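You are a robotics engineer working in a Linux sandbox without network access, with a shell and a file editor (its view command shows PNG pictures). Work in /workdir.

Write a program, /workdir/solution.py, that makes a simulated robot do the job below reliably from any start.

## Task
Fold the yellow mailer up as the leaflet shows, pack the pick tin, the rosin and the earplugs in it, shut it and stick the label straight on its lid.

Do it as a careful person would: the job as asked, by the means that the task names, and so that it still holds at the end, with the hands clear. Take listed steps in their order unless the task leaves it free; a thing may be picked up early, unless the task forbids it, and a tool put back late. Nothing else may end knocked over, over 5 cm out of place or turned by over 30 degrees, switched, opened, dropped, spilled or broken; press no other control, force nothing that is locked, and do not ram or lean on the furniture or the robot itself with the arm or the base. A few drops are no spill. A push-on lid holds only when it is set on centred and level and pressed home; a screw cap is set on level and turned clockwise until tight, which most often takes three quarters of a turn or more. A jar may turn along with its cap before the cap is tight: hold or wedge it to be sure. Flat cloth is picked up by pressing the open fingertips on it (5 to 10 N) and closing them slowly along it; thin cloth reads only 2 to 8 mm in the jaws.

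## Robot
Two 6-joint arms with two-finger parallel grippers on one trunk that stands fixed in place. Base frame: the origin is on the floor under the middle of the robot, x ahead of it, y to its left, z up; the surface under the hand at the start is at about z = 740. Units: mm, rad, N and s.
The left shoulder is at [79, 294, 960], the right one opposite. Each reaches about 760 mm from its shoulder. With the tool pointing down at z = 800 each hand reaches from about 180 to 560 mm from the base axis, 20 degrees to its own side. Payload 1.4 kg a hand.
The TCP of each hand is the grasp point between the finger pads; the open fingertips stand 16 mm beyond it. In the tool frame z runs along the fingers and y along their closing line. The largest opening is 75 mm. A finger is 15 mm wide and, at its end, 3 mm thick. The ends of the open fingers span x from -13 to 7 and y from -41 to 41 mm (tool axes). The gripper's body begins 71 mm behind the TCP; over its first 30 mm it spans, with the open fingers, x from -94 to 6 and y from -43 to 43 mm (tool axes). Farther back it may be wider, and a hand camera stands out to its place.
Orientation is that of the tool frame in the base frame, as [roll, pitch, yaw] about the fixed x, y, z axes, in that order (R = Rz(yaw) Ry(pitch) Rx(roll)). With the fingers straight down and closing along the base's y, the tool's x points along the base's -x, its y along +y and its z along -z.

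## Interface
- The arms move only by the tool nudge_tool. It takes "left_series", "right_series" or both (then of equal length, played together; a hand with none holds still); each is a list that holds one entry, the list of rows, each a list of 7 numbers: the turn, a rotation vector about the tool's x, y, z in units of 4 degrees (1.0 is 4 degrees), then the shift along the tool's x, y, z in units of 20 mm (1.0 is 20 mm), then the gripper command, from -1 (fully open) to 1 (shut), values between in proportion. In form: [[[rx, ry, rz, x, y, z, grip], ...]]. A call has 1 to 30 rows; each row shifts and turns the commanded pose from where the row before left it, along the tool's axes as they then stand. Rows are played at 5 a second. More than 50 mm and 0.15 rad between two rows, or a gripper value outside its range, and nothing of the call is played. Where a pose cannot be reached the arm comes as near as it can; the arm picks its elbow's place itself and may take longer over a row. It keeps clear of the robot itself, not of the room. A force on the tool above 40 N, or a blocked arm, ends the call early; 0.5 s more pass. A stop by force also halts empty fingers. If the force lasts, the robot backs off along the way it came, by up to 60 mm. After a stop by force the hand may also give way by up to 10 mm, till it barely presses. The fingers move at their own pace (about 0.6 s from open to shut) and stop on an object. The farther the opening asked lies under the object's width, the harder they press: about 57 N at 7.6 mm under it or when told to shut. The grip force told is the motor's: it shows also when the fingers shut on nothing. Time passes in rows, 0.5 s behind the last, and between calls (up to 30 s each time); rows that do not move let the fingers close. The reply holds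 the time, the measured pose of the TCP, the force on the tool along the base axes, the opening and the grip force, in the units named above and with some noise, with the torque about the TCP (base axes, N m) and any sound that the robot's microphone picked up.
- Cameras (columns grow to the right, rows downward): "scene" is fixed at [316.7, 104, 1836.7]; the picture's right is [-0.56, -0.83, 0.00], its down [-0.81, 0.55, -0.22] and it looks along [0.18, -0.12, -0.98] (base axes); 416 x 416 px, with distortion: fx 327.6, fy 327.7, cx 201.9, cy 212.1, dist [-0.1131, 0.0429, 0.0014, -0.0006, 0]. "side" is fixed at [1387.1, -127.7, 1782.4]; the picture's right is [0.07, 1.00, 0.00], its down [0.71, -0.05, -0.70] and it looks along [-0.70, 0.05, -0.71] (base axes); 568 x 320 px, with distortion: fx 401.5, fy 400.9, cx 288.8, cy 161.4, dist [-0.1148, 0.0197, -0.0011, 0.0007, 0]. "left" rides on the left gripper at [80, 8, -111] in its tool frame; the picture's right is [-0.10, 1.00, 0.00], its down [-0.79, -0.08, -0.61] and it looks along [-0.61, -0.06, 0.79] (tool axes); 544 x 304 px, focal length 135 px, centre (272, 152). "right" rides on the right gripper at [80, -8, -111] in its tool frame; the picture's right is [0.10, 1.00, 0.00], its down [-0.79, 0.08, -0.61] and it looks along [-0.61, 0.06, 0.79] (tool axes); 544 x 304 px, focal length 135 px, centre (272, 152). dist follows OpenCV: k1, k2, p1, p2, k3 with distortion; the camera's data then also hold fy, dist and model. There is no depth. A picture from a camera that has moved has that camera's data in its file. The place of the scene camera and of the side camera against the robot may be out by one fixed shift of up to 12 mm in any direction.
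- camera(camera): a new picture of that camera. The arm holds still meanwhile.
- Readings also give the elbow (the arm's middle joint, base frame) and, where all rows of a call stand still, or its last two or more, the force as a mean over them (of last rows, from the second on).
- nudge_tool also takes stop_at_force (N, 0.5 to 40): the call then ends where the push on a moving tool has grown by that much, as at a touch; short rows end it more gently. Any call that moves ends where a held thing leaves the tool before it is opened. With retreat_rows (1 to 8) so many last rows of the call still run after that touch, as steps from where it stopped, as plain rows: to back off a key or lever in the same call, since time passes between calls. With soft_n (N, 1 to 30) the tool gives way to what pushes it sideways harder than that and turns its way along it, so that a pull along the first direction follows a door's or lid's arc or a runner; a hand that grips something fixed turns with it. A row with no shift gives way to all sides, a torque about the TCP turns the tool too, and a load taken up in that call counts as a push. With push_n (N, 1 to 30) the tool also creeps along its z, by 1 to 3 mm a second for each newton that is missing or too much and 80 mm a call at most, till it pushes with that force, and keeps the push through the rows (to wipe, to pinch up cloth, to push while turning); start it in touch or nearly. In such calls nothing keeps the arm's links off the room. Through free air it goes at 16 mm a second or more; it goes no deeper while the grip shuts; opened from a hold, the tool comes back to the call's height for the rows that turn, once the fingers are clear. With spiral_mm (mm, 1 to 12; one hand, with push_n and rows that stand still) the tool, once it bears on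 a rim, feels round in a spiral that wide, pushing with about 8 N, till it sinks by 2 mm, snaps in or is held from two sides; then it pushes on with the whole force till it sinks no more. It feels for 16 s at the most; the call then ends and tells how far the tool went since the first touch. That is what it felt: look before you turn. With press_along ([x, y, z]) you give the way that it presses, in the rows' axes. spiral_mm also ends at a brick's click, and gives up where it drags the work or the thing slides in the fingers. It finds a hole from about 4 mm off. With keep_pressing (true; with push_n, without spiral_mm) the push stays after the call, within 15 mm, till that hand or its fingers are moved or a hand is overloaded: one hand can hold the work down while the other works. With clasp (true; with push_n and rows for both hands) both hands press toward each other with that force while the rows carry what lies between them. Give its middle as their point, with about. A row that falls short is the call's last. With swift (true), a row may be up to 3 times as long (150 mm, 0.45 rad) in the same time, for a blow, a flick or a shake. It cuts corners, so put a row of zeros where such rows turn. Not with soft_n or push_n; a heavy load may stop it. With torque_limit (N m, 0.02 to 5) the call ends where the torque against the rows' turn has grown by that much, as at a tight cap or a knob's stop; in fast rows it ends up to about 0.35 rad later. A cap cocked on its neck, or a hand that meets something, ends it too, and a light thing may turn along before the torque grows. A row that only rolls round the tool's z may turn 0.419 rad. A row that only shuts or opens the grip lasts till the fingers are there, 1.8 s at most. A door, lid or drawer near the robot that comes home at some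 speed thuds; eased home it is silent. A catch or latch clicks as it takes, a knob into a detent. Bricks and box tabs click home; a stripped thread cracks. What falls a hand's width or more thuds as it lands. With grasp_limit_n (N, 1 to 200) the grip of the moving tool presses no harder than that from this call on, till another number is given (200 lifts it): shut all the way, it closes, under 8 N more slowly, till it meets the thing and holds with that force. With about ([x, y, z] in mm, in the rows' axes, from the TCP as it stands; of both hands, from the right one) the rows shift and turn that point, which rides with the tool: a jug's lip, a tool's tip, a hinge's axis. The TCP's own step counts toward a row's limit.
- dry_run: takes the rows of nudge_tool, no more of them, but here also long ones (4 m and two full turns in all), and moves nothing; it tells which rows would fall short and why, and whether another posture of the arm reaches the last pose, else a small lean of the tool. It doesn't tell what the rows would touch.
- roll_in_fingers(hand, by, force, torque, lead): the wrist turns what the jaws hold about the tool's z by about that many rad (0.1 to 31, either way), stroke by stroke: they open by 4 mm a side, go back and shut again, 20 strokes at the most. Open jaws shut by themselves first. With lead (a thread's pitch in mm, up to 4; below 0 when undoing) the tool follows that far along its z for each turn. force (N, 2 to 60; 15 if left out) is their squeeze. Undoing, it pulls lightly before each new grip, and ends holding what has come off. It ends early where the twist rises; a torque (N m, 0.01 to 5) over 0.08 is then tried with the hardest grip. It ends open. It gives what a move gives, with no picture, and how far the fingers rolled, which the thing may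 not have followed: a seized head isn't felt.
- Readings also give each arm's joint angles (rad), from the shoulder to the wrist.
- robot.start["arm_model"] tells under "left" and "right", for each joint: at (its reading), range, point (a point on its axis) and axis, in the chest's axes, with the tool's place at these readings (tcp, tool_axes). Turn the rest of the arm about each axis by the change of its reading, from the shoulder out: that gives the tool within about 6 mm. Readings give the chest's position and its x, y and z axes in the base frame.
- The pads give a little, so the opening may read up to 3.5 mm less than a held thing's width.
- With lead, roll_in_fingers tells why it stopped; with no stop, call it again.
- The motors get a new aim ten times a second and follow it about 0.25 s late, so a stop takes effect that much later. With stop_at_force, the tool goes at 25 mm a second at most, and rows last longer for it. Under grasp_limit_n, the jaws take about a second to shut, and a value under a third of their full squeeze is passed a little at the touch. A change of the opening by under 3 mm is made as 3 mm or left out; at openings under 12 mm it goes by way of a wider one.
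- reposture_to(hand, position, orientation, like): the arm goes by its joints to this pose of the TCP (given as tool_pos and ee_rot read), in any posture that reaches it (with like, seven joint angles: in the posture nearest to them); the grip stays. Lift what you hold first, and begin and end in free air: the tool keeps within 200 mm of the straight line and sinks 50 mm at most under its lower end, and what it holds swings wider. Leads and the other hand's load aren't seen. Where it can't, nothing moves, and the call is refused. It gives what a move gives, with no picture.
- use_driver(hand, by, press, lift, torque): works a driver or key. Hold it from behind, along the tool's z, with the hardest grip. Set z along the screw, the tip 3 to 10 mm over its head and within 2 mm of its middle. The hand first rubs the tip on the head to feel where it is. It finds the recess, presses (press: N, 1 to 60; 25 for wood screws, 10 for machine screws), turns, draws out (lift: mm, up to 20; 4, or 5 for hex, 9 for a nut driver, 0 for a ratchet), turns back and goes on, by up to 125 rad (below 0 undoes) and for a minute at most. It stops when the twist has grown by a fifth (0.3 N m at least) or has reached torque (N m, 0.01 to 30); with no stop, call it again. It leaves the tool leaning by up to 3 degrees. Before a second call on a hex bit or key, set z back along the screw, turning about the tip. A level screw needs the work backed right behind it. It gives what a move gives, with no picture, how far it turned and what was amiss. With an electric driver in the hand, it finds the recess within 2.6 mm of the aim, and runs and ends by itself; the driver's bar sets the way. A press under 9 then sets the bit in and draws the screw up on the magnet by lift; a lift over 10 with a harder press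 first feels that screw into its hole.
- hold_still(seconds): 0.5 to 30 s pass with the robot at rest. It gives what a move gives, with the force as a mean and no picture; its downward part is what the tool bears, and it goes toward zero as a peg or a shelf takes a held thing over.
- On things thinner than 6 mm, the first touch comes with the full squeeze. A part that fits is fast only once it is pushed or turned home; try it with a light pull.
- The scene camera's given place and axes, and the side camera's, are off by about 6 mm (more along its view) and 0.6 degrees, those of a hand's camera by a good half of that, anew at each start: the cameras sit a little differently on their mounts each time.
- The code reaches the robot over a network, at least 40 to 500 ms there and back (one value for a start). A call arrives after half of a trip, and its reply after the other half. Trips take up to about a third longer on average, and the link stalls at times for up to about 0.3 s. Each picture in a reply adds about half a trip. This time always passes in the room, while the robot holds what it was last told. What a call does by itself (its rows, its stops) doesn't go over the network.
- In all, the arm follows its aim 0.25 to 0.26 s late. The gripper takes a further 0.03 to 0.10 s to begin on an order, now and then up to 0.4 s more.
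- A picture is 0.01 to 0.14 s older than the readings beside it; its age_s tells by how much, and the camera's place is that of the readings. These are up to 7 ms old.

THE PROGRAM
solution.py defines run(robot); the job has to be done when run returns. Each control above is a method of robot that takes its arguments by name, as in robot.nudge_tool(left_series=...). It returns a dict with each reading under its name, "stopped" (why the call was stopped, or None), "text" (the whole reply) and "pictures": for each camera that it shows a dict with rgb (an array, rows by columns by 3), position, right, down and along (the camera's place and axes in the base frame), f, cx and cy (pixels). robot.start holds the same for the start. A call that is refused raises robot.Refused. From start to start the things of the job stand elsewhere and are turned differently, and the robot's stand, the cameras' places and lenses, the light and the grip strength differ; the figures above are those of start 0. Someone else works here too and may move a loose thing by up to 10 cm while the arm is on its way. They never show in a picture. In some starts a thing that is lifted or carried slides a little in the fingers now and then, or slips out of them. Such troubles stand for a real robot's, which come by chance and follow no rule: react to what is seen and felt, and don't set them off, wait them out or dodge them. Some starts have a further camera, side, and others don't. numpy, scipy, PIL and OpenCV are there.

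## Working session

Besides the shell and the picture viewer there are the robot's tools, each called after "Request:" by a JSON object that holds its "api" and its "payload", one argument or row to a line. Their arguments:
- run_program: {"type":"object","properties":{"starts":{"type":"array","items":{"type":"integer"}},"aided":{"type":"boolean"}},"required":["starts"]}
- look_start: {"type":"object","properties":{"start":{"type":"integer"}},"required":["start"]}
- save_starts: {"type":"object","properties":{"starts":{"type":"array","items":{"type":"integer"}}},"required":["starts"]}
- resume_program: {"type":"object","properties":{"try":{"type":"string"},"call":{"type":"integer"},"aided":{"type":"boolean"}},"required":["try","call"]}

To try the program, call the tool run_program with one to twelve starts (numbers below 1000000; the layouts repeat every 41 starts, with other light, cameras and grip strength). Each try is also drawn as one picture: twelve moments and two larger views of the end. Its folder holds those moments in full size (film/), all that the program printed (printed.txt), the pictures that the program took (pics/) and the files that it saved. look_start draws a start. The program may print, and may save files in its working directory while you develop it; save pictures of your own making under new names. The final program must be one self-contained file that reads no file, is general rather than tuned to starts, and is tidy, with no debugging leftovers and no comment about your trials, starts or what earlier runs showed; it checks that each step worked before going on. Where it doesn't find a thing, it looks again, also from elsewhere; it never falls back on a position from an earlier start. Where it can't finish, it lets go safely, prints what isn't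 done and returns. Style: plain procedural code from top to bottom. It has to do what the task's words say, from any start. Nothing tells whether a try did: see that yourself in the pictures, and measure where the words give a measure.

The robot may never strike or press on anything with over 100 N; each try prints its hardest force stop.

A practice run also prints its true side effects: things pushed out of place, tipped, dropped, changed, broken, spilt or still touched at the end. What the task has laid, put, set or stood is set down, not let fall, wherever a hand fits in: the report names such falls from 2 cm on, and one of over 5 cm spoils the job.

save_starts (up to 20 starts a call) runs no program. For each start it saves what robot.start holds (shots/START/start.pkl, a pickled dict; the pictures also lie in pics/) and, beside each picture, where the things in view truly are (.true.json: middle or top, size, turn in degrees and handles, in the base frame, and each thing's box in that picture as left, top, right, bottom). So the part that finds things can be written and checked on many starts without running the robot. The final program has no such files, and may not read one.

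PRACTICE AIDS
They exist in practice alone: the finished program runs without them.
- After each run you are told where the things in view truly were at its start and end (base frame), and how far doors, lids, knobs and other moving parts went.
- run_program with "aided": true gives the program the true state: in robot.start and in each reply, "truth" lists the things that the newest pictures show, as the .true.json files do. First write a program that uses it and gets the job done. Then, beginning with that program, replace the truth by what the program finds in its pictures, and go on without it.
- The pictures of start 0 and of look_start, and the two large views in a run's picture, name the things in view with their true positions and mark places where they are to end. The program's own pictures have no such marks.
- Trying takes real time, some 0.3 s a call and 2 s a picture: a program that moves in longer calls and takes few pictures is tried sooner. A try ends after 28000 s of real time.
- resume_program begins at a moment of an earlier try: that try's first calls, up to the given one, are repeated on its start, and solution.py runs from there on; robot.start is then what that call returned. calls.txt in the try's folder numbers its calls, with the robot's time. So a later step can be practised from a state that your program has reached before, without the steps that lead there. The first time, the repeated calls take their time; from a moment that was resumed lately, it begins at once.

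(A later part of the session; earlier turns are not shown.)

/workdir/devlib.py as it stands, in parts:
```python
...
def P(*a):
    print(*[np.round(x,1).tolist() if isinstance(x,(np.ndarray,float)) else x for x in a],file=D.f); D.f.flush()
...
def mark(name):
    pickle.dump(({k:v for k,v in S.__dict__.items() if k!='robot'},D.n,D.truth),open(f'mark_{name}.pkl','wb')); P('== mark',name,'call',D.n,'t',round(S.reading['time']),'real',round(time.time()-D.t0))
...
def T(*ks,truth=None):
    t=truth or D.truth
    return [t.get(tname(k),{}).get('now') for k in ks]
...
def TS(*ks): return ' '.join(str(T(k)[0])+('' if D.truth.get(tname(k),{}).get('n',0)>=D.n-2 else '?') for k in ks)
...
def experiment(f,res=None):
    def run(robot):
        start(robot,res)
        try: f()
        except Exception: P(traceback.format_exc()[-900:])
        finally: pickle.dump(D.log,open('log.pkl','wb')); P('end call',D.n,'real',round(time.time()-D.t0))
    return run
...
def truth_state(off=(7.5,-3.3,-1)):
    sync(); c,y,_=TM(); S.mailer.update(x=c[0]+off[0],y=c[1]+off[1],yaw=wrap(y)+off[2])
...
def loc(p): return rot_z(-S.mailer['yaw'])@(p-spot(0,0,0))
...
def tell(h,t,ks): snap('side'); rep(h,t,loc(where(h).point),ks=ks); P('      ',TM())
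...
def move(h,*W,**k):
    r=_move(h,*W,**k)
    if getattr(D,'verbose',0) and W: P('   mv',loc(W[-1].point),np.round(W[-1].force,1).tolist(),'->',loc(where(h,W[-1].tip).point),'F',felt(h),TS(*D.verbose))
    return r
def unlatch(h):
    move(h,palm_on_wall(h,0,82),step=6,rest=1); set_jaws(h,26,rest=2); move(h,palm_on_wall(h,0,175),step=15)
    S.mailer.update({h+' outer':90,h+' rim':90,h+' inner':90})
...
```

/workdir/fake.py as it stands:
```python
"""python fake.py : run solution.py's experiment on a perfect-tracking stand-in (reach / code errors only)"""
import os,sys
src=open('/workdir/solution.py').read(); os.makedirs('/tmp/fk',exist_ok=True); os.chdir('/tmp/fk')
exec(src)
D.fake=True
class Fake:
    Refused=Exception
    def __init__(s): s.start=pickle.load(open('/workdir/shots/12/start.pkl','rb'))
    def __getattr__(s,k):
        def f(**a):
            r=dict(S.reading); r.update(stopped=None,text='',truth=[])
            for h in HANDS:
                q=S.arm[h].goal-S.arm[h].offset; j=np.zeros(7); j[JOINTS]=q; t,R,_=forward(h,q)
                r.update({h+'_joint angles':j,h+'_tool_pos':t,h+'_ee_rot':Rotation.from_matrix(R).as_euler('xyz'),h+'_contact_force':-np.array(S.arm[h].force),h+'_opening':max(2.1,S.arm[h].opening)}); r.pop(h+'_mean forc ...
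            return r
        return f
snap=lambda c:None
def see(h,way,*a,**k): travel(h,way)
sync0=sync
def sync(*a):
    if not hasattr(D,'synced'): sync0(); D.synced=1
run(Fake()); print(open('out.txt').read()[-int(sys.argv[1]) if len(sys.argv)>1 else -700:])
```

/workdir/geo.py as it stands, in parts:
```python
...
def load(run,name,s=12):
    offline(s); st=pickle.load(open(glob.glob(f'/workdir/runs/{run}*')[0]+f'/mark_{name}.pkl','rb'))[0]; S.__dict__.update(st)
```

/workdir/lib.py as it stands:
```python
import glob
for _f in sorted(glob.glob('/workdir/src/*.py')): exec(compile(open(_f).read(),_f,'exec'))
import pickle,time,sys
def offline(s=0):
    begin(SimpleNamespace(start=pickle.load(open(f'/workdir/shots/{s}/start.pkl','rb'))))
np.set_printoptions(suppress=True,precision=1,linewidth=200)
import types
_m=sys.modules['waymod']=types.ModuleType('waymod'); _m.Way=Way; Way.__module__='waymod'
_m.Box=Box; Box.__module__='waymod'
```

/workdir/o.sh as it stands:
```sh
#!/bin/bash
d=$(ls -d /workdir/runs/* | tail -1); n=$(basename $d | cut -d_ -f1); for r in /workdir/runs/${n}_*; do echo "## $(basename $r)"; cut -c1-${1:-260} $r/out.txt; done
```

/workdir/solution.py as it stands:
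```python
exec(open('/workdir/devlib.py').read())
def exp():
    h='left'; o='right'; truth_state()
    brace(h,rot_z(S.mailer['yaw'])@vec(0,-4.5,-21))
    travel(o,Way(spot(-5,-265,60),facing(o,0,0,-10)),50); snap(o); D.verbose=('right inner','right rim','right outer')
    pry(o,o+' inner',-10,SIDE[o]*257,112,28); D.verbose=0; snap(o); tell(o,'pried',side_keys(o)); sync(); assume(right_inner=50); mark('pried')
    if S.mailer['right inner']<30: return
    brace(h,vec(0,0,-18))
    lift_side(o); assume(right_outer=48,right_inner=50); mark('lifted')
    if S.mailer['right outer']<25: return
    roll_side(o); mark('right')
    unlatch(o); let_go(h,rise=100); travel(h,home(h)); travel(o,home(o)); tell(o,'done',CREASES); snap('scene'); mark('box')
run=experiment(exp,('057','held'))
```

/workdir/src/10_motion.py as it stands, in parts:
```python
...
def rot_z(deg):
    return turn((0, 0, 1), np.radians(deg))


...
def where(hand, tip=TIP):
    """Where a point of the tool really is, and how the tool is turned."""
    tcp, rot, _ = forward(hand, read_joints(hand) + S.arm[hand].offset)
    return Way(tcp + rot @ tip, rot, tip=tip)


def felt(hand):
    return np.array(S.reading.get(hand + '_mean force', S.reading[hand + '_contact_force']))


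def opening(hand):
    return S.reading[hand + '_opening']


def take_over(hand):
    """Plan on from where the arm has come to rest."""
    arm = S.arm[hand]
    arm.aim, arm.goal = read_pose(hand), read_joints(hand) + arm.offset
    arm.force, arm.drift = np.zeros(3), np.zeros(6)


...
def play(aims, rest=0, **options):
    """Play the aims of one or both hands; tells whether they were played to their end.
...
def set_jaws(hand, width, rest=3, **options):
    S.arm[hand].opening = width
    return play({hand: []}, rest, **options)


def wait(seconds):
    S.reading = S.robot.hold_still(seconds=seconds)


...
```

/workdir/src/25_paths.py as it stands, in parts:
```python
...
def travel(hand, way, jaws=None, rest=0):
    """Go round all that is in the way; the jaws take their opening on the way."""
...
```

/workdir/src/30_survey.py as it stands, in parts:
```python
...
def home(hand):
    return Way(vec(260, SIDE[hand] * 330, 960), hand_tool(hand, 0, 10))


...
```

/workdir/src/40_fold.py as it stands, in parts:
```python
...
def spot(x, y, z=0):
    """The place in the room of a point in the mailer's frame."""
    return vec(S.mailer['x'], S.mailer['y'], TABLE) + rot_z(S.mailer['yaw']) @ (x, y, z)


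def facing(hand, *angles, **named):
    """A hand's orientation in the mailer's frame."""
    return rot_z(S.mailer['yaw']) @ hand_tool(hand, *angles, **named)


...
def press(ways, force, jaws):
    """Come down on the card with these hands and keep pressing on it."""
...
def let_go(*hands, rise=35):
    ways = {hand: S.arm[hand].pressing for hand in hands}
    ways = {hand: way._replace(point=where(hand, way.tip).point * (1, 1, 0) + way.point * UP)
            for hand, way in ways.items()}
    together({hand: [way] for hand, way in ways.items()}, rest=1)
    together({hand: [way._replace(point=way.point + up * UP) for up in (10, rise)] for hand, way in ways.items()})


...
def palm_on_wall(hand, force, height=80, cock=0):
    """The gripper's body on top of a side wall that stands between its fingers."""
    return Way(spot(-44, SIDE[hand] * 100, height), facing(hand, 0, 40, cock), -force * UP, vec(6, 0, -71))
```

View /workdir/v/m.png

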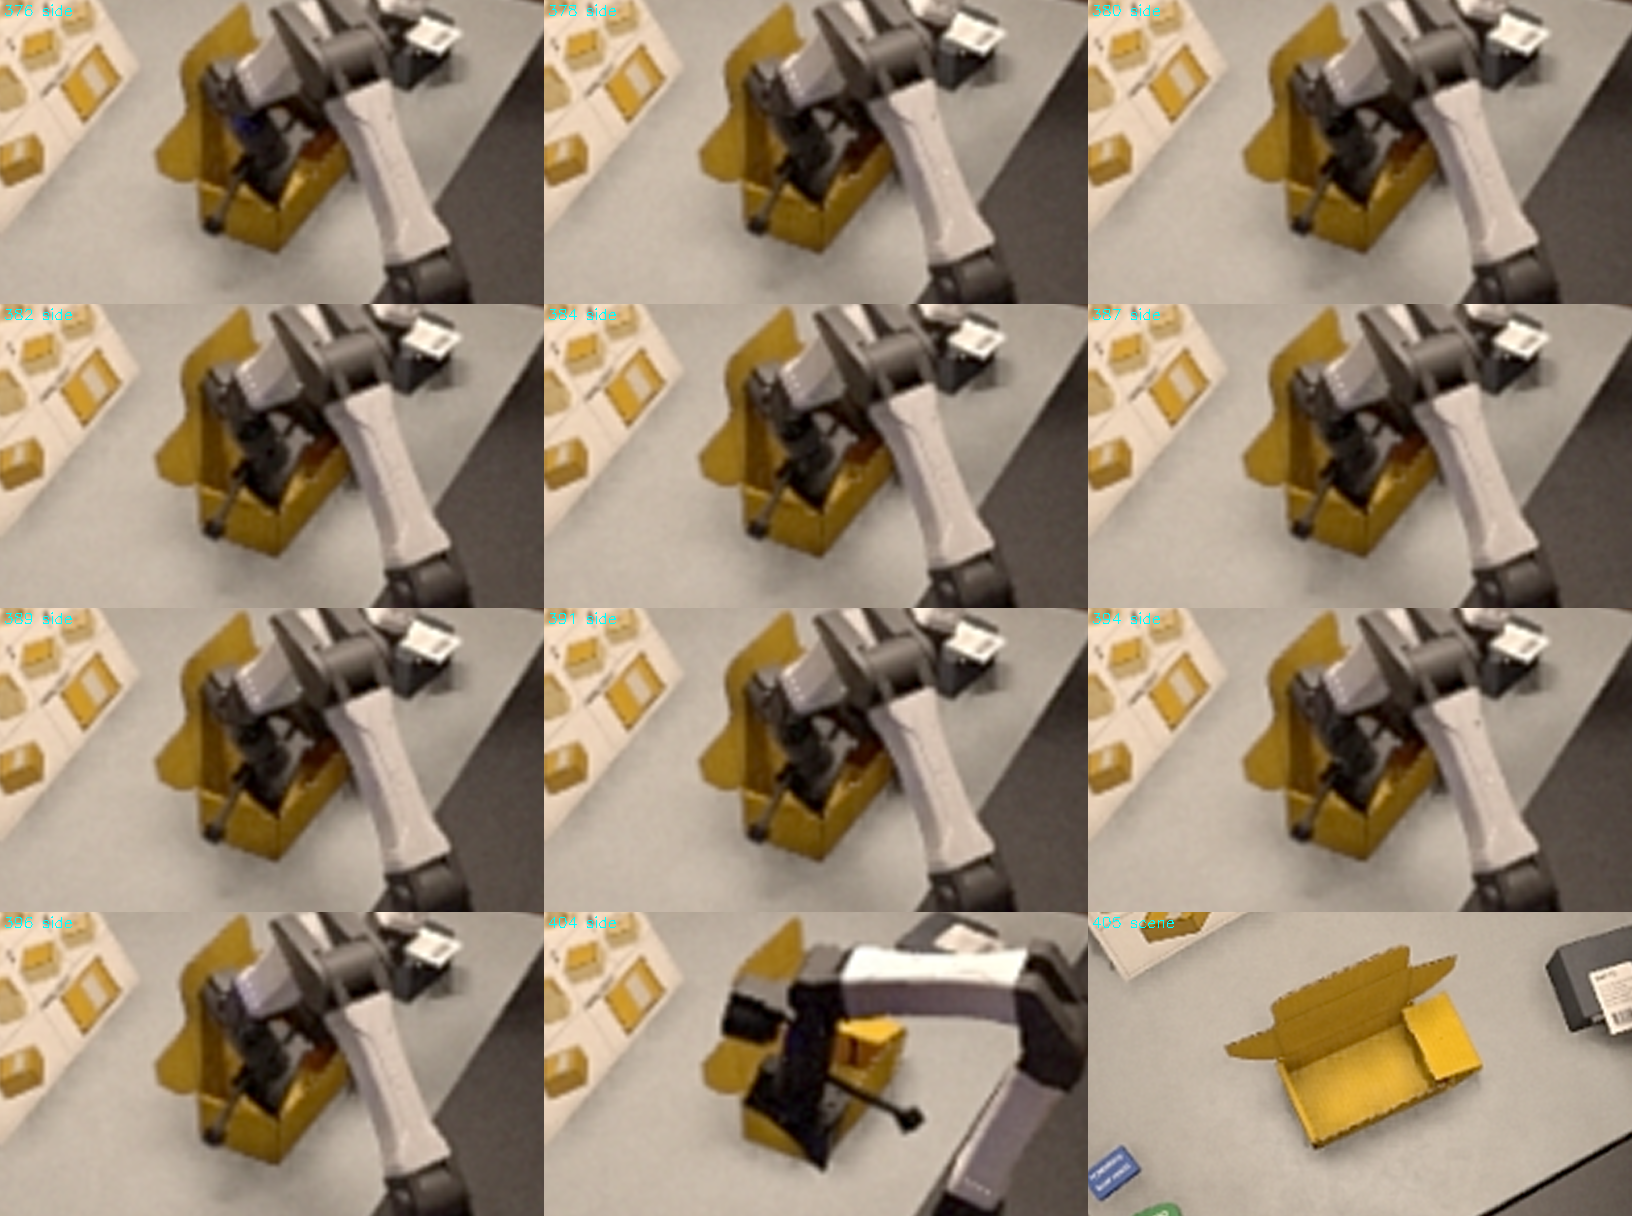

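```bash
cd /workdir && for r in 053 054 055; do echo "#### $r"; sed -n '/^def exp/,$p' runs/${r}_start12/solution.py | grep -n -i -E "palm|set_jaws|for " | cut -c1-230; grep -v "^      " runs/${r}_start12/out.txt | sed -E 's/\[[0-9]{3}\.[0-9], [-0-9.]+, [0-9.]+\] F/F/' | cut -c1-130 | head -24; done
```

```text
#### 053
6:    set_jaws(h,20,rest=3,grasp_limit_n=200); set_jaws(h,8.5,rest=4); tell('8.5')
8:    for f in (12,20,26,32):
10:    for j in (9.5,7.5,6):
11:        move(h,Way(p-1*UP,R,-8*UP,rail),step=4); set_jaws(h,14,rest=2); set_jaws(h,j,rest=3); tell(('j',j)); move(h,Way(p-3*UP,R,-30*UP,rail),step=4,rest=4); tell(30)
13:    set_jaws(h,40,rest=3); tell('open')
8.5 [30.0, 100.5, 25.7] [-33.7, 100.4, 82.3] 7.9 F [0.4, -0.9, 1.5] o 9.1 90.2 63.3 116.5 84.3 84.4 89.8 89.8
12 [28.4, 100.6, 24.6] [-35.2, 100.7, 81.2] 7.1 F [1.5, -1.3, 16.7] o 9.1 90.1 64.9 114.9 84.3 84.4 89.7 89.7
20 [25.7, 103.4, 21.8] [-37.3, 102.9, 79.2] 7.5 F [-1.4, -0.2, 23.3] o 9.1 89.9 71.4 108.7 84.3 84.4 89.6 89.6
  ! 331 None ['heard: click, click']
26 [22.9, 104.9, 16.4] [-39.7, 103.8, 74.2] 8.4 F [0.8, -1.9, 25.1] o 9.2 89.7 80.1 100.1 84.3 84.4 89.5 89.5
32 [22.3, 106.3, 15.7] [-40.1, 105.0, 73.7] 8.3 F [0.2, -0.9, 31.4] o 9.2 89.7 81.2 99.1 85.2 84.7 89.5 89.5
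('j', 9.5) [28.2, 101.4, 23.7] [-35.7, 101.2, 80.1] 0.7 F [2.4, -1.0, 5.6] o 10.3 90.2 81.8 98.5 87.8 85.2 89.8 89.8
30 [20.5, 106.6, 14.4] [-41.9, 106.0, 72.4] 2.1 F [0.8, -0.7, 30.3] o 9.7 89.8 89.9 90.5 87.9 85.5 89.5 89.5
('j', 7.5) [28.1, 101.4, 22.7] [-35.8, 101.7, 79.1] 11.5 F [0.7, -0.6, 5.8] o 9.3 89.6 89.4 90.9 87.9 85.5 89.5 89.5
30 [20.0, 105.8, 14.3] [-42.3, 105.2, 72.5] 11.3 F [1.9, -0.6, 31.2] o 9.3 89.7 89.6 90.8 87.9 85.6 89.5 89.5
('j', 6) [27.2, 101.2, 23.0] [-36.4, 101.2, 79.7] 36.7 F [0.5, -0.4, 5.3] o 8.8 89.7 89.3 91.1 88.0 85.7 89.5 89.5
30 [18.7, 105.7, 13.8] [-43.1, 104.9, 72.5] 36.3 F [0.2, -0.2, 28.6] o 8.8 89.7 89.4 91.0 88.0 85.8 89.5 89.5
rel [26.8, 103.7, 23.1] [-36.7, 103.2, 80.0] 37.0 F [1.8, -1.8, -3.7] o 8.8 89.7 89.4 91.0 88.0 85.9 89.5 89.5
open [23.4, 105.3, 22.7] [-39.2, 104.4, 80.5] 0.0 F [1.4, -1.5, -1.8] o 39.8 89.6 88.3 91.1 88.0 86.0 89.5 89.5
up [18.9, 108.7, 98.8] [-42.9, 107.1, 157.5] 0.0 F [-0.4, -0.6, -0.8] o 39.8 89.6 88.3 91.1 88.0 86.0 89.5 89.5
== mark rolled call 359 t 724 real 66
end call 359 real 66
#### 054
4:    move(h,palm_on_wall(h,20),step=4,rest=1); set_jaws(h,0,rest=4)
at [17.1, 135.5, 61.8] F [-1.4, 1.1, 2.9] o 54.2 61.1 6.6 83.8 84.7 80.7 88.1 84.6
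A90 [14.8, 91.3, 79.8] F [-0.4, 1.3, -1.0] o 54.2 90.3 1.7 53.1 84.7 80.4 89.9 90.0
(34, 40, 50) [18.3, 85.7, 71.6] F [-0.9, 2.3, 0.2] o 51.3 90.4 5.5 77.7 84.7 80.4 91.2 90.6
(42, 15, 46) [23.2, 80.6, 54.1] F [-2.3, 3.5, 3.0] o 46.0 90.6 9.9 111.2 84.6 80.4 93.4 91.7
(50, 0, 34) [24.9, 84.8, 42.6] F [-2.5, 3.4, 3.8] o 34.4 90.3 11.7 132.2 84.6 80.4 90.0 90.0
  ! 311 stopped in row 6 (left hand): the held thing left the tool; the commanded pose is now the measured one []
(54, 0, 20) [26.5, 94.0, 40.3] F [-1.5, 1.5, 6.9] o 19.2 90.3 39.5 124.4 84.6 80.5 90.2 89.9
  ! 313 stopped in row 3 (left hand): the held thing left the tool; the commanded pose is now the measured one []
('j', 8.5) [27.5, 98.5, 37.8] F [0.1, 0.4, 0.3] o 9.7 90.4 56.0 121.6 84.6 80.9 90.0 90.0
press [17.5, 105.9, 15.7] F [-1.6, 0.4, 26.5] o 9.1 90.3 60.3 119.4 84.6 81.4 89.9 90.0
('j', 9.5) [15.5, 103.1, 22.1] F [0.9, -0.8, -1.7] o 9.1 90.3 60.2 119.5 84.6 81.7 90.0 90.0
press [6.7, 106.9, 13.4] F [-3.1, 1.4, 31.8] o 9.2 90.0 67.2 112.7 84.6 82.1 89.6 89.6
('j', 7.5) [13.3, 100.9, 20.9] F [0.2, -0.5, 0.0] o 8.9 90.2 63.1 116.7 84.6 82.1 89.8 89.8
press [5.4, 106.0, 13.3] F [-2.2, 0.9, 31.0] o 8.9 90.1 65.7 114.2 84.6 82.2 89.7 89.7
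('j', 8.5) [14.2, 101.1, 21.2] F [0.2, -0.7, -0.0] o 8.9 90.0 67.3 112.7 84.6 82.3 89.6 89.6
press [5.8, 106.2, 12.6] F [-3.5, 0.2, 31.7] o 8.9 90.0 68.2 111.7 84.6 82.4 89.6 89.6
== mark left call 332 t 696 real 69
([400.0, 1.0, 742.0], -3.0, 0)
pried [28.6, -185.6, 138.7] F [0.7, 1.4, 0.0] o 49.9 -0.0? 0.0? 0.1? 84.6 83.3 89.7 85.5
== mark pried call 348 t 733 real 120
  ! 349 None ['right hand out of reach, approached as far as the arm can: row 21 (row 21: joint 4 at its end (1 is at the shoulder
  ! 350 stopped in row 15 (right hand): the force on the tool passed its limit at 46 N (the readings are from after the stop); the
pinch [57.6, -308.4, 72.0] F [2.0, -3.1, 3.4] o 0.0 -0.0? 0.0? 0.0 84.6 83.5 89.7? 85.5?
Traceback (most recent call last):
#### 055
4:    move(h,palm_on_wall(h,20),step=4,rest=1); set_jaws(h,0,rest=4)
at [17.2, 135.6, 61.7] F [-1.5, 1.2, 2.8] o 54.2 60.5 6.9 84.8 84.7 80.7 88.1 84.6
A90 [15.4, 91.2, 79.3] F [0.4, 1.3, -1.1] o 54.2 90.3 1.6 53.1 84.7 80.4 90.0 90.0
rolled [26.0, 89.0, 39.3] F [-2.3, 2.3, 8.1] o 27.4 90.3 26.1 128.0 84.6 80.5 90.1 90.0
== mark rolledleft call 306 t 661 real 20
  ! 307 stopped in row 3 (left hand): the held thing left the tool; the commanded pose is now the measured one []
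loose [17.2, 98.9, 21.0] F [0.5, -0.4, 23.6] o 23.4 90.2 43.2 121.2 84.6 80.6 89.8 89.8
('j', 8.5) [21.8, 102.1, 22.9] F [0.1, -0.0, 9.6] o 10.0 90.4 55.5 122.4 84.6 80.9 90.0 90.0
press [14.6, 107.2, 15.3] F [-0.1, -0.9, 28.0] o 9.0 90.3 60.1 119.5 84.6 81.4 89.9 90.0
loose [12.6, 100.8, 18.0] F [-2.0, -1.2, 24.3] o 23.9 89.2 69.9 96.1 84.6 81.6 89.5 89.4
('j', 9.5) [16.6, 103.5, 20.1] F [-5.1, 2.7, 16.5] o 10.4 90.2 69.0 109.5 84.6 82.0 89.8 90.5
press [10.0, 108.0, 13.4] F [-1.6, 0.8, 28.6] o 10.2 90.1 69.0 109.6 84.6 82.4 89.7 90.5
loose [9.2, 101.4, 14.5] F [-3.4, -0.6, 25.6] o 24.1 89.1 82.0 84.7 84.6 82.8 89.5 89.4
('j', 7.5) [14.2, 100.9, 20.0] F [-1.9, 1.0, 13.1] o 8.8 90.0 67.9 112.1 84.5 82.9 89.6 89.6
press [7.7, 106.7, 12.5] F [-2.7, 1.2, 29.2] o 8.8 90.0 69.6 110.4 84.5 82.9 89.6 89.6
== mark left call 330 t 695 real 68
([411.0, 0.0, 742.0], -3.0, 0)
== mark held call 335 t 707 real 84
   mv [-5.0, -263.0, 9.0] [0, 0, 0] -> [38.0, -216.3, 39.5] F [-1.3, -0.1, -0.1]
   mv [-5.0, -262.0, 1.0] [-0.0, -0.0, -1.0] -> [38.6, -219.5, 27.8] F [0.6, 0.1, 0.6]
   mv [-5.0, -257.0, 27.8] [0.2, 3.0, -1.0] -> [38.8, -205.4, 62.2] F [-1.6, -0.4, 0.5]
   mv [-5.0, -257.0, 27.8] [0.6, 9.0, -3.0] -> [37.9, -187.2, 69.7] F [0.2, -2.1, -1.6]
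   mv [-5.0, -172.9, 73.6] [0.0, 0.0, -9.1] -> [27.2, -146.6, 102.3] F [-2.4, -1.0, -0.4]
   mv [-5.0, -208.0, 93.0] [0, 0, 0] -> [24.2, -185.2, 132.1] F [3.0, 0.0, 0.8]
pried [22.9, -162.0, 141.3] F [3.0, 0.0, 0.8] o 50.4 0.0? -0.1? -0.0? 84.5 83.1 89.8 85.6
```

```bash
cd /workdir
cat > solution.py <<'E'
exec(open('/workdir/devlib.py').read())
def palm(h,down,out=0,y=103.5,height=80):
    rot=facing(h,0,40,0)
    return Way(spot(-44,SIDE[h]*y,height-62),rot,rot_z(S.mailer['yaw'])@(0,SIDE[h]*out,-down),vec(6,0,-71)-62*rot[2])
def t2(h,t):
    A,r,c=T(h+' outer',h+' rim',h+' inner'); R=rot_z(-S.mailer['yaw'])@where(h).rot
    P(t,loc(where(h).point),'roll',round(SIDE[h]*np.degrees(np.arcsin(R[1,2])/cos(40)),1),'F',felt(h),'o',opening(h),S.reading[h+'_grip_force'],TS(h+' outer',h+' rim',h+' inner'),'tab',round(103.4+74*cos(A)+6.7*cos(A+r)+75*cos(A+r+c),1),round(1.5+74*sin(A)+6.7*sin(A+r)+75*sin(A+r+c),1))
def exp():
    h='right'; snap('side'); truth_state()
    move(h,palm(h,0,0,100,84),palm(h,10,0,100),jaws=24,step=5,rest=2); t2(h,'loose')
    set_jaws(h,14,rest=2); t2(h,'14')
    for out in (4,7,10):
        move(h,palm(h,8,out),step=4,rest=2); t2(h,('out',out))
        for d in (16,23,30):
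            move(h,palm(h,d,out),step=4,rest=2); t2(h,d)
        if S.clicks>c0: break
    snap('side'); mark('right')
    unlatch(h); let_go('left',rise=100); travel('left',home('left')); travel(h,home(h)); tell(h,'done',CREASES); snap('scene'); mark('box')
c0=2
run=experiment(exp,('060','rolledright'))
E
python fake.py 100
```

```text
137.2?
       ([412.0, -2.0, 741.0], -3.0, 0)
== mark box call 390 t 786 real 0
end call 390 real 0
```

Request:
{"api": "resume_program", "payload": {
  "try": "060_start12",
  "call": 369,
  "aided": true
}}

```text
start 12: the program ran to its end; ended at 846 s after 35 calls; force stops 0; side effects: none; picture: runs/061_start12/film.png
truly, at the start (base frame, mm): yellow mailer middle [334.0, 1.0, 741.0], turned -89.0 degrees; pick tin middle [260.0, 361.0, 748.0], turned -108.0 degrees; yellow mailer inside top [338.0, 1.0, 743.0], turned -89.0 degrees; rosin middle [469.0, 374.0, 748.0], turned -80.0 degrees; earplugs middle [374.0, 350.0, 748.0], turned -97.0 degrees; label middle [342.0, -362.0, 815.0], turned -102.0 degrees; yellow mailer left inner wall middle [330.0, 221.0, 741.0], turned to 0.0 degrees (shut 90.0, open 0.0); yellow mailer left wall top middle [330.0, 181.0, 741.0], turned to 0.0 degrees (shut 90.0, open 0.0); yellow mailer front wall middle [238.0, -1.0, 741.0], turned to 0.0 degrees (shut 90.0, open 0.0); yellow mailer right front ear middle [241.0, -128.0, 741.0], turned to -0.0 degrees (shut 90.0, open 0.0); yellow mailer left outer wall middle [331.0, 141.0, 741.0], turned to -0.0 degrees (shut 90.0, open 0.0); yellow mailer right outer wall middle [336.0, -140.0, 741.0], turned to -0.0 degrees (shut 90.0, open 0.0); yellow mailer left back ear middle [426.0, 129.0, 741.0], turned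 to 0.0 degrees (shut 90.0, open 0.0); yellow mailer right wall top middle [337.0, -180.0, 741.0], turned to 0.0 degrees (shut 90.0, open 0.0); yellow mailer back wall middle [430.0, 2.0, 741.0], turned to -0.0 degrees (shut 90.0, open 0.0); yellow mailer left front ear middle [237.0, 125.0, 741.0], turned to -0.0 degrees (shut 90.0, open 0.0)
truly, at the end (base frame, mm): yellow mailer middle [415.0, -2.0, 741.0], turned -94.0 degrees; pick tin middle [260.0, 361.0, 748.0], turned -108.0 degrees; yellow mailer inside top [419.0, -2.0, 743.0], turned -94.0 degrees; rosin middle [469.0, 374.0, 748.0], turned -80.0 degrees; earplugs middle [374.0, 350.0, 748.0], turned -97.0 degrees; label middle [340.0, -365.0, 815.0], turned -100.0 degrees; label feeder middle [377.0, -372.0, 777.0], turned -100.0 degrees; yellow mailer right lid wing middle [470.0, -126.0, 873.0], turned to 0.0 degrees (shut 90.0, open 0.0); yellow mailer right wall top middle [408.0, -102.0, 816.0], turned to 79.4 degrees (shut 90.0, open 0.0); yellow mailer left wall top middle [421.0, 98.0, 816.0], turned to 80.2 degrees (shut 90.0, open 0.0); yellow mailer right outer wall middle [408.0, -105.0, 779.0], turned to 89.7 degrees (shut 90.0, open 0.0); yellow mailer right inner wall middle [409.0, -98.0, 780.0], turned to 99.9 degrees (shut 90.0, open 0.0); yellow mailer left lid wing middle [491.0, 112.0, 872.0], turned to -12.4 degrees (shut 90.0, open 0.0); yellow mailer left outer wall middle [421.0, 101.0, 779.0], turned to 89.7 degrees (shut 90.0, open 0.0); yellow mailer left inner wall middle [421.0, 94.0, 780.0], turned to 99.2 degrees (shut 90.0, open 0.0); yellow mailer tuck flap middle [481.0, -6.0, 964.0], turned to -0.1 degrees (shut 90.0, open 0.0)
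truly, parts that move: yellow mailer left inner wall turns from 90 (shut) to 0 (open) degrees: 0 at the start, 0 to 99.2 on the way, 99.2 at the end; yellow mailer left wall top turns from 90 (shut) to 0 (open) degrees: 0 at the start, 0 to 80.3 on the way, 80.2 at the end; yellow mailer front wall turns from 90 (shut) to 0 (open) degrees: 0 at the start, 0 to 89.3 on the way, 89.3 at the end; yellow mailer right front ear turns from 90 (shut) to 0 (open) degrees: -0 at the start, -0 to 90.1 on the way, 89.5 at the end; yellow mailer left outer wall turns from 90 (shut) to 0 (open) degrees: -0 at the start, -0 to 89.7 on the way, 89.7 at the end; yellow mailer right outer wall turns from 90 (shut) to 0 (open) degrees: -0 at the start, -0 to 90.4 on the way, 89.7 at the end; yellow mailer left back ear turns from 90 (shut) to 0 (open) degrees: 0 at the start, 0 to 0 on the way, 0 at the end; yellow mailer right wall top turns from 90 (shut) to 0 (open) degrees: 0 at the start, -1.5 to 80.7 on the way, 79.4 at the end
```

```bash
cd /workdir && ./o.sh
```

```text
## 061_start12
  ! 371 stopped in row 8 (right hand): the held thing left the tool; the commanded pose is now the measured one []
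loose [24.6, -95.3, 26.5] roll -1.1 F [-0.6, 0.7, 14.1] o 23.8 1.4 90.3 31.6 131.2 tab 77.7 9.4
14 [24.3, -99.1, 25.2] roll -0.2 F [-1.0, 0.3, 13.6] o 14.6 4.8 90.4 47.4 125.2 tab 88.8 5.6
  ! 374 stopped in row 4 (right hand): the held thing left the tool; the commanded pose is now the measured one []
  ! 375 stopped in row 2 (right hand): the held thing left the tool; the commanded pose is now the measured one []
('out', 4) [24.3, -103.3, 25.4] roll 0.0 F [2.0, 4.9, 4.8] o 13.8 0.4 90.4 51.0 123.5 tab 91.0 5.0
16 [22.1, -103.7, 23.3] roll -0.1 F [2.3, 4.2, 13.7] o 13.6 0.1 90.3 52.1 122.5 tab 91.0 4.9
23 [20.7, -104.6, 22.2] roll -0.0 F [2.9, 6.4, 18.2] o 13.4 0.0 90.2 54.1 120.7 tab 91.2 4.7
  ! 379 stopped in row 4 (right hand): the arm was blocked (hand on something outside); the commanded pose is now the measured one []
30 [25.7, -99.4, 26.5] roll -1.0 F [-0.1, -0.7, 2.3] o 13.9 1.3 90.0 59.0 115.5 tab 90.5 4.3
('out', 7) [22.7, -104.8, 23.3] roll 0.4 F [1.0, 6.2, 11.6] o 13.4 0.1 90.1 58.9 117.5 tab 92.9 4.1
16 [20.0, -107.0, 20.6] roll 0.9 F [2.1, 6.6, 17.8] o 13.3 0.1 89.9 66.0 111.0 tab 93.4 3.3
  ! 383 stopped in row 4 (right hand): the arm was blocked (hand on something outside); the commanded pose is now the measured one []
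23 [25.3, -100.2, 24.9] roll -0.6 F [-0.4, 0.2, 4.0] o 13.9 1.2 90.2 68.2 107.1 tab 91.0 3.2
  ! 385 stopped in row 9 (right hand): the arm was blocked (hand on something outside); the commanded pose is now the measured one ["right hand out of reach, approached as far as the arm can: row 8 (row 8: the arm would meet the robot's body; short by 4.0 mm a
30 [25.8, -100.0, 25.7] roll -1.0 F [-0.8, -1.2, 2.9] o 13.9 1.0 89.8 68.5 106.8 tab 91.0 3.3
  ! 387 stopped in row 6 (right hand): the arm was blocked (hand on something outside); the commanded pose is now the measured one []
('out', 10) [26.8, -101.3, 26.4] roll -0.3 F [0.4, 0.6, -0.2] o 13.8 0.6 90.0 60.3 114.7 tab 91.0 4.1
  ! 389 stopped in row 7 (right hand): the arm was blocked (hand on something outside); the commanded pose is now the measured one []
16 [25.5, -104.4, 26.0] roll 0.4 F [0.5, -1.1, 0.7] o 13.9 0.6 90.3 65.2 112.9 tab 94.8 3.3
  ! 391 stopped in row 9 (right hand): the arm was blocked (hand on something outside); the commanded pose is now the measured one ['heard: click, click']
23 [25.2, -105.0, 24.0] roll 0.6 F [-1.0, 0.7, 3.6] o 13.8 0.2 89.9 80.0 99.6 tab 96.3 1.7
  ! 393 stopped in row 9 (right hand): the arm was blocked (hand on something outside); the commanded pose is now the measured one ["right hand out of reach, approached as far as the arm can: row 8 (row 8: the arm would meet the robot's body; short by 8.0 mm a
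30 [25.1, -104.3, 24.0] roll 0.7 F [-0.8, -0.5, 3.2] o 13.8 0.0 89.7 79.7 99.6 tab 95.9 1.7
== mark right call 395 t 829 real 243
done [-134.2, -333.8, 229.9] [262.3, -328.9, 969.9] F [1.0, 0.6, -0.7] o 25.9 89.3 88.8 -1.3 None? 89.5? 89.5? -12.4 89.7 80.2 99.2? 89.5 89.5 0.0 89.7 79.4 99.9
       ([415.0, -2.0, 741.0], -4.0, 0)
== mark box call 404 t 846 real 264
end call 404 real 264
```

```bash
cd /workdir
sed -n '/^def palm/,/^def exp/p' solution.py | head -n -1 >> devlib.py
cat > solution.py <<'E'
exec(open('/workdir/devlib.py').read())
def shove(h,n,rows=12):
    play({h:[]},rest=rows,push_n=n,press_along=(S.arm[h].aim[1].T@-UP).tolist()); P('   ',S.reading['text'][-200:].replace('\n','|') if 0 else '')
def exp():
    h='right'; snap('side'); truth_state(); c0=S.clicks
    move(h,palm(h,0,0,100,84),palm(h,10,0,100),jaws=26,step=5,rest=2); t2(h,'loose')
    move(h,palm(h,26,0,96),step=5,rest=2); t2(h,'26'); wait(6); t2(h,'waited')
    move(h,palm(h,14,0,100),step=5,rest=2); t2(h,'14N')
    set_jaws(h,0,rest=3); t2(h,'hard'); set_jaws(h,13,rest=2); t2(h,'13')
    move(h,palm(h,12,8),step=4,rest=2); t2(h,'out')
    shove(h,30); t2(h,'shove'); set_jaws(h,13,rest=3); t2(h,'after')
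    if S.clicks==c0:
        take_over(h); move(h,palm(h,10,0),step=4,rest=2); set_jaws(h,16,rest=1); set_jaws(h,9,rest=3); t2(h,'9'); shove(h,30); t2(h,'shove')
    else:
        take_over(h); move(h,palm(h,10,0),step=4,rest=2); t2(h,'10'); shove(h,30,25); t2(h,'shove')
run=experiment(exp,('060','rolledright'))
E
python fake.py 100
```

```text
5, 18.7] roll 0.0 F [-0.0, -0.0, 10.0] o 9 4.1 90.3? 18.1? 137.2? tab 69.9 13.6
end call 382 real 0
```

Request:
{"api": "resume_program", "payload": {
  "try": "060_start12",
  "call": 369,
  "aided": true
}}

```text
start 12: the program ran to its end; ended at 824 s after 15 calls; force stops 0; side effects: merch mailer is still touched; merch mailer right side is still touched; merch mailer right inner is still touched; merch mailer flap is still touched; merch mailer right roll is still touched; picture: runs/062_start12/film.png
truly, at the start (base frame, mm): yellow mailer middle [334.0, 1.0, 741.0], turned -89.0 degrees; pick tin middle [260.0, 361.0, 748.0], turned -108.0 degrees; yellow mailer inside top [338.0, 1.0, 743.0], turned -89.0 degrees; rosin middle [469.0, 374.0, 748.0], turned -80.0 degrees; earplugs middle [374.0, 350.0, 748.0], turned -97.0 degrees; label middle [342.0, -362.0, 815.0], turned -102.0 degrees; yellow mailer left inner wall middle [330.0, 221.0, 741.0], turned to 0.0 degrees (shut 90.0, open 0.0); yellow mailer left wall top middle [330.0, 181.0, 741.0], turned to 0.0 degrees (shut 90.0, open 0.0); yellow mailer front wall middle [238.0, -1.0, 741.0], turned to 0.0 degrees (shut 90.0, open 0.0); yellow mailer right front ear middle [241.0, -128.0, 741.0], turned to -0.0 degrees (shut 90.0, open 0.0); yellow mailer left outer wall middle [331.0, 141.0, 741.0], turned to -0.0 degrees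 (shut 90.0, open 0.0); yellow mailer right outer wall middle [336.0, -140.0, 741.0], turned to -0.0 degrees (shut 90.0, open 0.0); yellow mailer left back ear middle [426.0, 129.0, 741.0], turned to 0.0 degrees (shut 90.0, open 0.0); yellow mailer right wall top middle [337.0, -180.0, 741.0], turned to 0.0 degrees (shut 90.0, open 0.0); yellow mailer back wall middle [430.0, 2.0, 741.0], turned to -0.0 degrees (shut 90.0, open 0.0); yellow mailer left front ear middle [237.0, 125.0, 741.0], turned to -0.0 degrees (shut 90.0, open 0.0)
truly, at the end (base frame, mm): yellow mailer middle [413.0, -3.0, 741.0], turned -93.0 degrees; pick tin middle [260.0, 361.0, 748.0], turned -108.0 degrees; rosin middle [469.0, 374.0, 748.0], turned -80.0 degrees; earplugs middle [374.0, 350.0, 748.0], turned -97.0 degrees; label middle [340.0, -365.0, 815.0], turned -100.0 degrees; yellow mailer right outer wall middle [408.0, -106.0, 779.0], turned to 90.4 degrees (shut 90.0, open 0.0); yellow mailer right inner wall middle [408.0, -98.0, 781.0], turned to 108.9 degrees (shut 90.0, open 0.0); yellow mailer right wall top middle [408.0, -102.0, 817.0], turned to 69.0 degrees (shut 90.0, open 0.0); yellow mailer right front ear middle [374.0, -100.0, 778.0], turned to 91.0 degrees (shut 90.0, open 0.0); yellow mailer front wall middle [353.0, 1.0, 778.0], turned to 88.0 degrees (shut 90.0, open 0.0); yellow mailer left outer wall middle [419.0, 101.0, 779.0], turned to 89.7 degrees (shut 90.0, open 0.0); yellow mailer back wall middle [475.0, -6.0, 779.0], turned to 85.9 degrees (shut 90.0, open 0.0); yellow mailer left wall top middle [419.0, 97.0, 816.0], turned to 80.2 degrees (shut 90.0, open 0.0); yellow mailer right lid wing middle [481.0, -126.0, 872.0], turned to 0.0 degrees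 (shut 90.0, open 0.0); yellow mailer lid middle [487.0, -7.0, 872.0], turned to -5.9 degrees (shut 90.0, open 0.0); yellow mailer left lid wing middle [500.0, 112.0, 871.0], turned to -12.4 degrees (shut 90.0, open 0.0)
truly, parts that move: yellow mailer left inner wall turns from 90 (shut) to 0 (open) degrees: 0 at the start, 0 to 0 on the way, 0 at the end; yellow mailer left wall top turns from 90 (shut) to 0 (open) degrees: 0 at the start, 0 to 80.2 on the way, 80.2 at the end; yellow mailer front wall turns from 90 (shut) to 0 (open) degrees: 0 at the start, 0 to 88 on the way, 88 at the end; yellow mailer right front ear turns from 90 (shut) to 0 (open) degrees: -0 at the start, -0 to 91 on the way, 91 at the end; yellow mailer left outer wall turns from 90 (shut) to 0 (open) degrees: -0 at the start, -0 to 89.7 on the way, 89.7 at the end; yellow mailer right outer wall turns from 90 (shut) to 0 (open) degrees: -0 at the start, -0 to 90.4 on the way, 90.4 at the end; yellow mailer left back ear turns from 90 (shut) to 0 (open) degrees: 0 at the start, 0 to 0 on the way, 0 at the end; yellow mailer right wall top turns from 90 (shut) to 0 (open) degrees: 0 at the start, 0 to 69.8 on the way, 69 at the end
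```

```bash
cd /workdir && ./o.sh
```

```text
## 062_start12
loose [23.6, -93.6, 26.5] roll -1.3 F [-2.5, -0.6, 16.0] o 26.3 2.2 90.3 27.1 133.1 tab 74.9 10.7
  ! 372 stopped in row 5 (right hand): the held thing left the tool; the commanded pose is now the measured one []
26 [16.6, -96.2, 18.4] roll 0.5 F [1.6, -0.3, 27.8] o 26.1 1.1 90.3 29.0 132.0 tab 75.7 10.3
waited [16.6, -96.2, 18.4] roll 0.5 F [0.8, -0.2, 28.6] o 26.1 0.5 90.2 30.3 130.9 tab 75.8 10.2
14N [22.4, -95.3, 24.9] roll -0.3 F [1.3, 4.3, 17.2] o 26.0 0.4 90.1 30.2 130.5 tab 75.2 10.5
hard [23.5, -102.4, 24.4] roll 1.0 F [1.6, 1.9, 15.3] o 8.2 45.1 90.4 57.2 122.3 tab 97.1 4.1
13 [23.4, -100.2, 24.3] roll 0.3 F [1.3, 1.2, 14.8] o 13.3 0.1 90.0 60.5 114.9 tab 91.6 4.0
out [20.5, -108.4, 21.7] roll 1.4 F [3.1, 8.9, 11.3] o 12.8 0.0 90.1 61.6 116.0 tab 94.4 3.7
    
shove [19.8, -108.3, 16.6] roll 1.4 F [-5.8, 5.2, 27.2] o 12.9 0.0 89.8 69.7 107.9 tab 94.0 2.9
after [19.8, -108.4, 16.6] roll 1.4 F [-7.8, 4.2, 31.2] o 12.9 0.0 89.8 69.7 107.9 tab 94.0 2.9
9 [17.4, -108.4, 14.6] roll 1.1 F [-4.9, 1.0, 33.4] o 11.3 11.7 90.4 69.0 108.7 tab 94.1 2.9
    
shove [17.5, -108.1, 14.9] roll 1.0 F [-5.0, 0.4, 34.2] o 11.0 10.3 90.4 69.0 108.9 tab 94.4 2.9
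end call 384 real 74
```

```bash
cd /workdir
cat > solution.py <<'E'
exec(open('/workdir/devlib.py').read())
def pw(h,down,cock,inw=0): 
    w=palm_on_wall(h,down,cock=cock); return w._replace(force=w.force+rot_z(S.mailer['yaw'])@(0,-SIDE[h]*inw,0))
def exp():
    h='right'; snap('side'); truth_state(); c0=S.clicks
    move(h,pw(h,0,0),pw(h,10,0),jaws=24,step=5,rest=2); set_jaws(h,0,rest=4); t2(h,'hard'); set_jaws(h,15,rest=1)
    for c in (8,12,16,20):
        move(h,*[pw(h,12,c-d) for d in (2,0)],step=4,rest=2); t2(h,('cock',c))
    for d in (18,23,28):
        move(h,pw(h,d,20),step=4,rest=2); t2(h,d)
    for c in (17,14,11):
        move(h,pw(h,28,c),step=4,rest=2); t2(h,('cock',c))
run=experiment(exp,('060','rolledright'))
E
python fake.py 100
```

```text
 19.9] roll 11.0 F [-0.0, -0.0, 28.0] o 15 4.1 90.3? 18.1? 137.2? tab 69.9 13.6
end call 382 real 0
```

Request:
{"api": "resume_program", "payload": {
  "try": "060_start12",
  "call": 369,
  "aided": true
}}

```text
start 12: the program ran to its end; ended at 817 s after 17 calls; force stops 0; side effects: merch mailer is still touched; merch mailer right side is still touched; merch mailer right inner is still touched; merch mailer flap is still touched; merch mailer right roll is still touched; picture: runs/063_start12/film.png
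truly, at the start (base frame, mm): yellow mailer middle [334.0, 1.0, 741.0], turned -89.0 degrees; pick tin middle [260.0, 361.0, 748.0], turned -108.0 degrees; yellow mailer inside top [338.0, 1.0, 743.0], turned -89.0 degrees; rosin middle [469.0, 374.0, 748.0], turned -80.0 degrees; earplugs middle [374.0, 350.0, 748.0], turned -97.0 degrees; label middle [342.0, -362.0, 815.0], turned -102.0 degrees; yellow mailer left inner wall middle [330.0, 221.0, 741.0], turned to 0.0 degrees (shut 90.0, open 0.0); yellow mailer left wall top middle [330.0, 181.0, 741.0], turned to 0.0 degrees (shut 90.0, open 0.0); yellow mailer front wall middle [238.0, -1.0, 741.0], turned to 0.0 degrees (shut 90.0, open 0.0); yellow mailer right front ear middle [241.0, -128.0, 741.0], turned to -0.0 degrees (shut 90.0, open 0.0); yellow mailer left outer wall middle [331.0, 141.0, 741.0], turned to -0.0 degrees (shut 90.0, open 0.0); yellow mailer right outer wall middle [336.0, -140.0, 741.0], turned to -0.0 degrees (shut 90.0, open 0.0); yellow mailer left back ear middle [426.0, 129.0, 741.0], turned to 0.0 degrees (shut 90.0, open 0.0); yellow mailer right wall top middle [337.0, -180.0, 741.0], turned to 0.0 degrees (shut 90.0, open 0.0); yellow mailer back wall middle [430.0, 2.0, 741.0], turned to -0.0 degrees (shut 90.0, open 0.0); yellow mailer left front ear middle [237.0, 125.0, 741.0], turned to -0.0 degrees (shut 90.0, open 0.0)
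truly, at the end (base frame, mm): yellow mailer middle [414.0, -2.0, 741.0], turned -93.0 degrees; pick tin middle [260.0, 361.0, 748.0], turned -108.0 degrees; rosin middle [469.0, 374.0, 748.0], turned -80.0 degrees; earplugs middle [374.0, 350.0, 748.0], turned -97.0 degrees; label middle [340.0, -365.0, 815.0], turned -100.0 degrees; yellow mailer right outer wall middle [408.0, -105.0, 779.0], turned to 89.8 degrees (shut 90.0, open 0.0); yellow mailer right inner wall middle [408.0, -99.0, 781.0], turned to 103.7 degrees (shut 90.0, open 0.0); yellow mailer right wall top middle [408.0, -102.0, 816.0], turned to 76.5 degrees (shut 90.0, open 0.0); yellow mailer right front ear middle [375.0, -100.0, 778.0], turned to 89.6 degrees (shut 90.0, open 0.0); yellow mailer front wall middle [354.0, 1.0, 778.0], turned to 88.1 degrees (shut 90.0, open 0.0); yellow mailer left outer wall middle [419.0, 101.0, 779.0], turned to 89.7 degrees (shut 90.0, open 0.0); yellow mailer back wall middle [475.0, -6.0, 779.0], turned to 86.0 degrees (shut 90.0, open 0.0); yellow mailer left wall top middle [419.0, 98.0, 816.0], turned to 80.2 degrees (shut 90.0, open 0.0); yellow mailer right lid wing middle [480.0, -126.0, 872.0], turned to 0.0 degrees (shut 90.0, open 0.0); yellow mailer lid middle [487.0, -6.0, 872.0], turned to -5.1 degrees (shut 90.0, open 0.0); yellow mailer left lid wing middle [499.0, 112.0, 871.0], turned to -12.4 degrees (shut 90.0, open 0.0)
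truly, parts that move: yellow mailer left inner wall turns from 90 (shut) to 0 (open) degrees: 0 at the start, 0 to 0 on the way, 0 at the end; yellow mailer left wall top turns from 90 (shut) to 0 (open) degrees: 0 at the start, 0 to 80.2 on the way, 80.2 at the end; yellow mailer front wall turns from 90 (shut) to 0 (open) degrees: 0 at the start, 0 to 88.1 on the way, 88.1 at the end; yellow mailer right front ear turns from 90 (shut) to 0 (open) degrees: -0 at the start, -0 to 90.1 on the way, 89.6 at the end; yellow mailer left outer wall turns from 90 (shut) to 0 (open) degrees: -0 at the start, -0 to 89.7 on the way, 89.7 at the end; yellow mailer right outer wall turns from 90 (shut) to 0 (open) degrees: -0 at the start, -0 to 90.4 on the way, 89.8 at the end; yellow mailer left back ear turns from 90 (shut) to 0 (open) degrees: 0 at the start, 0 to 0 on the way, 0 at the end; yellow mailer right wall top turns from 90 (shut) to 0 (open) degrees: 0 at the start, 0 to 76.5 on the way, 76.5 at the end
```

```bash
cd /workdir && ./o.sh
```

```text
## 063_start12
  ! 371 stopped in row 8 (right hand): the held thing left the tool; the commanded pose is now the measured one []
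hard [25.0, -101.4, 25.1] roll 0.3 F [-0.2, 1.1, 12.6] o 8.2 51.6 90.4 57.0 122.5 tab 97.1 4.1
('cock', 8) [23.3, -99.7, 22.9] roll 4.9 F [-0.3, -1.8, 13.2] o 16.2 5.7 90.3 69.4 105.8 tab 90.8 3.1
  ! 376 stopped in row 4 (right hand): the held thing left the tool; the commanded pose is now the measured one []
('cock', 12) [24.3, -102.9, 24.2] roll 9.9 F [-0.8, -1.5, 12.0] o 15.6 7.4 90.3 69.5 110.5 tab 97.1 2.8
('cock', 16) [23.7, -104.4, 23.2] roll 12.6 F [-2.0, -3.3, 13.2] o 17.1 15.9 90.3 71.9 108.2 tab 97.2 2.5
('cock', 20) [23.1, -105.5, 23.1] roll 14.7 F [-3.7, -7.0, 12.3] o 19.0 26.9 90.4 73.9 106.3 tab 97.2 2.3
18 [22.6, -105.2, 23.1] roll 14.8 F [-2.8, -6.8, 17.5] o 19.1 26.9 90.4 74.1 106.1 tab 97.2 2.3
23 [22.0, -106.2, 21.8] roll 15.2 F [-3.4, -6.2, 22.6] o 19.4 28.4 90.4 74.4 105.8 tab 97.2 2.3
28 [19.3, -106.7, 17.5] roll 15.3 F [-2.3, -5.5, 25.9] o 19.4 28.8 90.4 74.5 105.7 tab 97.2 2.2
('cock', 17) [19.6, -106.2, 20.3] roll 12.9 F [2.3, -0.2, 24.2] o 17.3 17.2 90.3 72.3 107.8 tab 97.1 2.5
('cock', 14) [20.3, -106.9, 20.3] roll 11.4 F [2.2, 1.8, 24.0] o 15.7 8.6 90.3 72.3 107.8 tab 97.1 2.5
  ! 385 stopped in row 3 (right hand): the held thing left the tool; the commanded pose is now the measured one []
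('cock', 11) [21.1, -105.5, 20.7] roll 9.3 F [2.7, 0.9, 20.9] o 14.7 2.0 89.8 76.2 104.0 tab 97.2 2.1
end call 386 real 70
```

```bash
cd /workdir
cat >> devlib.py <<'E'
def shove(h,n,rows=8): play({h:[]},rest=rows,push_n=n,press_along=(S.arm[h].aim[1].T@-UP).tolist())
def latch(h):
    c0=S.clicks; pw=lambda f,c:palm_on_wall(h,f,cock=c)
    move(h,palm_on_wall(h,0,84),pw(10,0),jaws=24,step=5,rest=2); set_jaws(h,0,rest=4); t2(h,'hard')
    move(h,pw(14,4),pw(14,8),pw(14,11),pw(14,14),pw(14,16),pw(14,18),jaws=15,step=4,rest=2); t2(h,'cock')
    move(h,pw(28,18),step=4,rest=2); t2(h,'press')
    move(h,pw(28,17),pw(29,15),pw(30,13),jaws=19,step=4,rest=3); t2(h,'loose')
    if S.clicks==c0: shove(h,30); t2(h,'shove')
    if S.clicks==c0: set_jaws(h,24); t2(h,'24')
    take_over(h)
E
cat > solution.py <<'E'
exec(open('/workdir/devlib.py').read())
def exp():
    h='right'; snap('side'); truth_state(); latch(h)
run=experiment(exp,('060','rolledright'))
E
python fake.py 100
```

```text
 20.3] roll 13.0 F [-0.0, -0.0, 30.0] o 24 4.1 90.3? 18.1? 137.2? tab 69.9 13.6
end call 376 real 0
```

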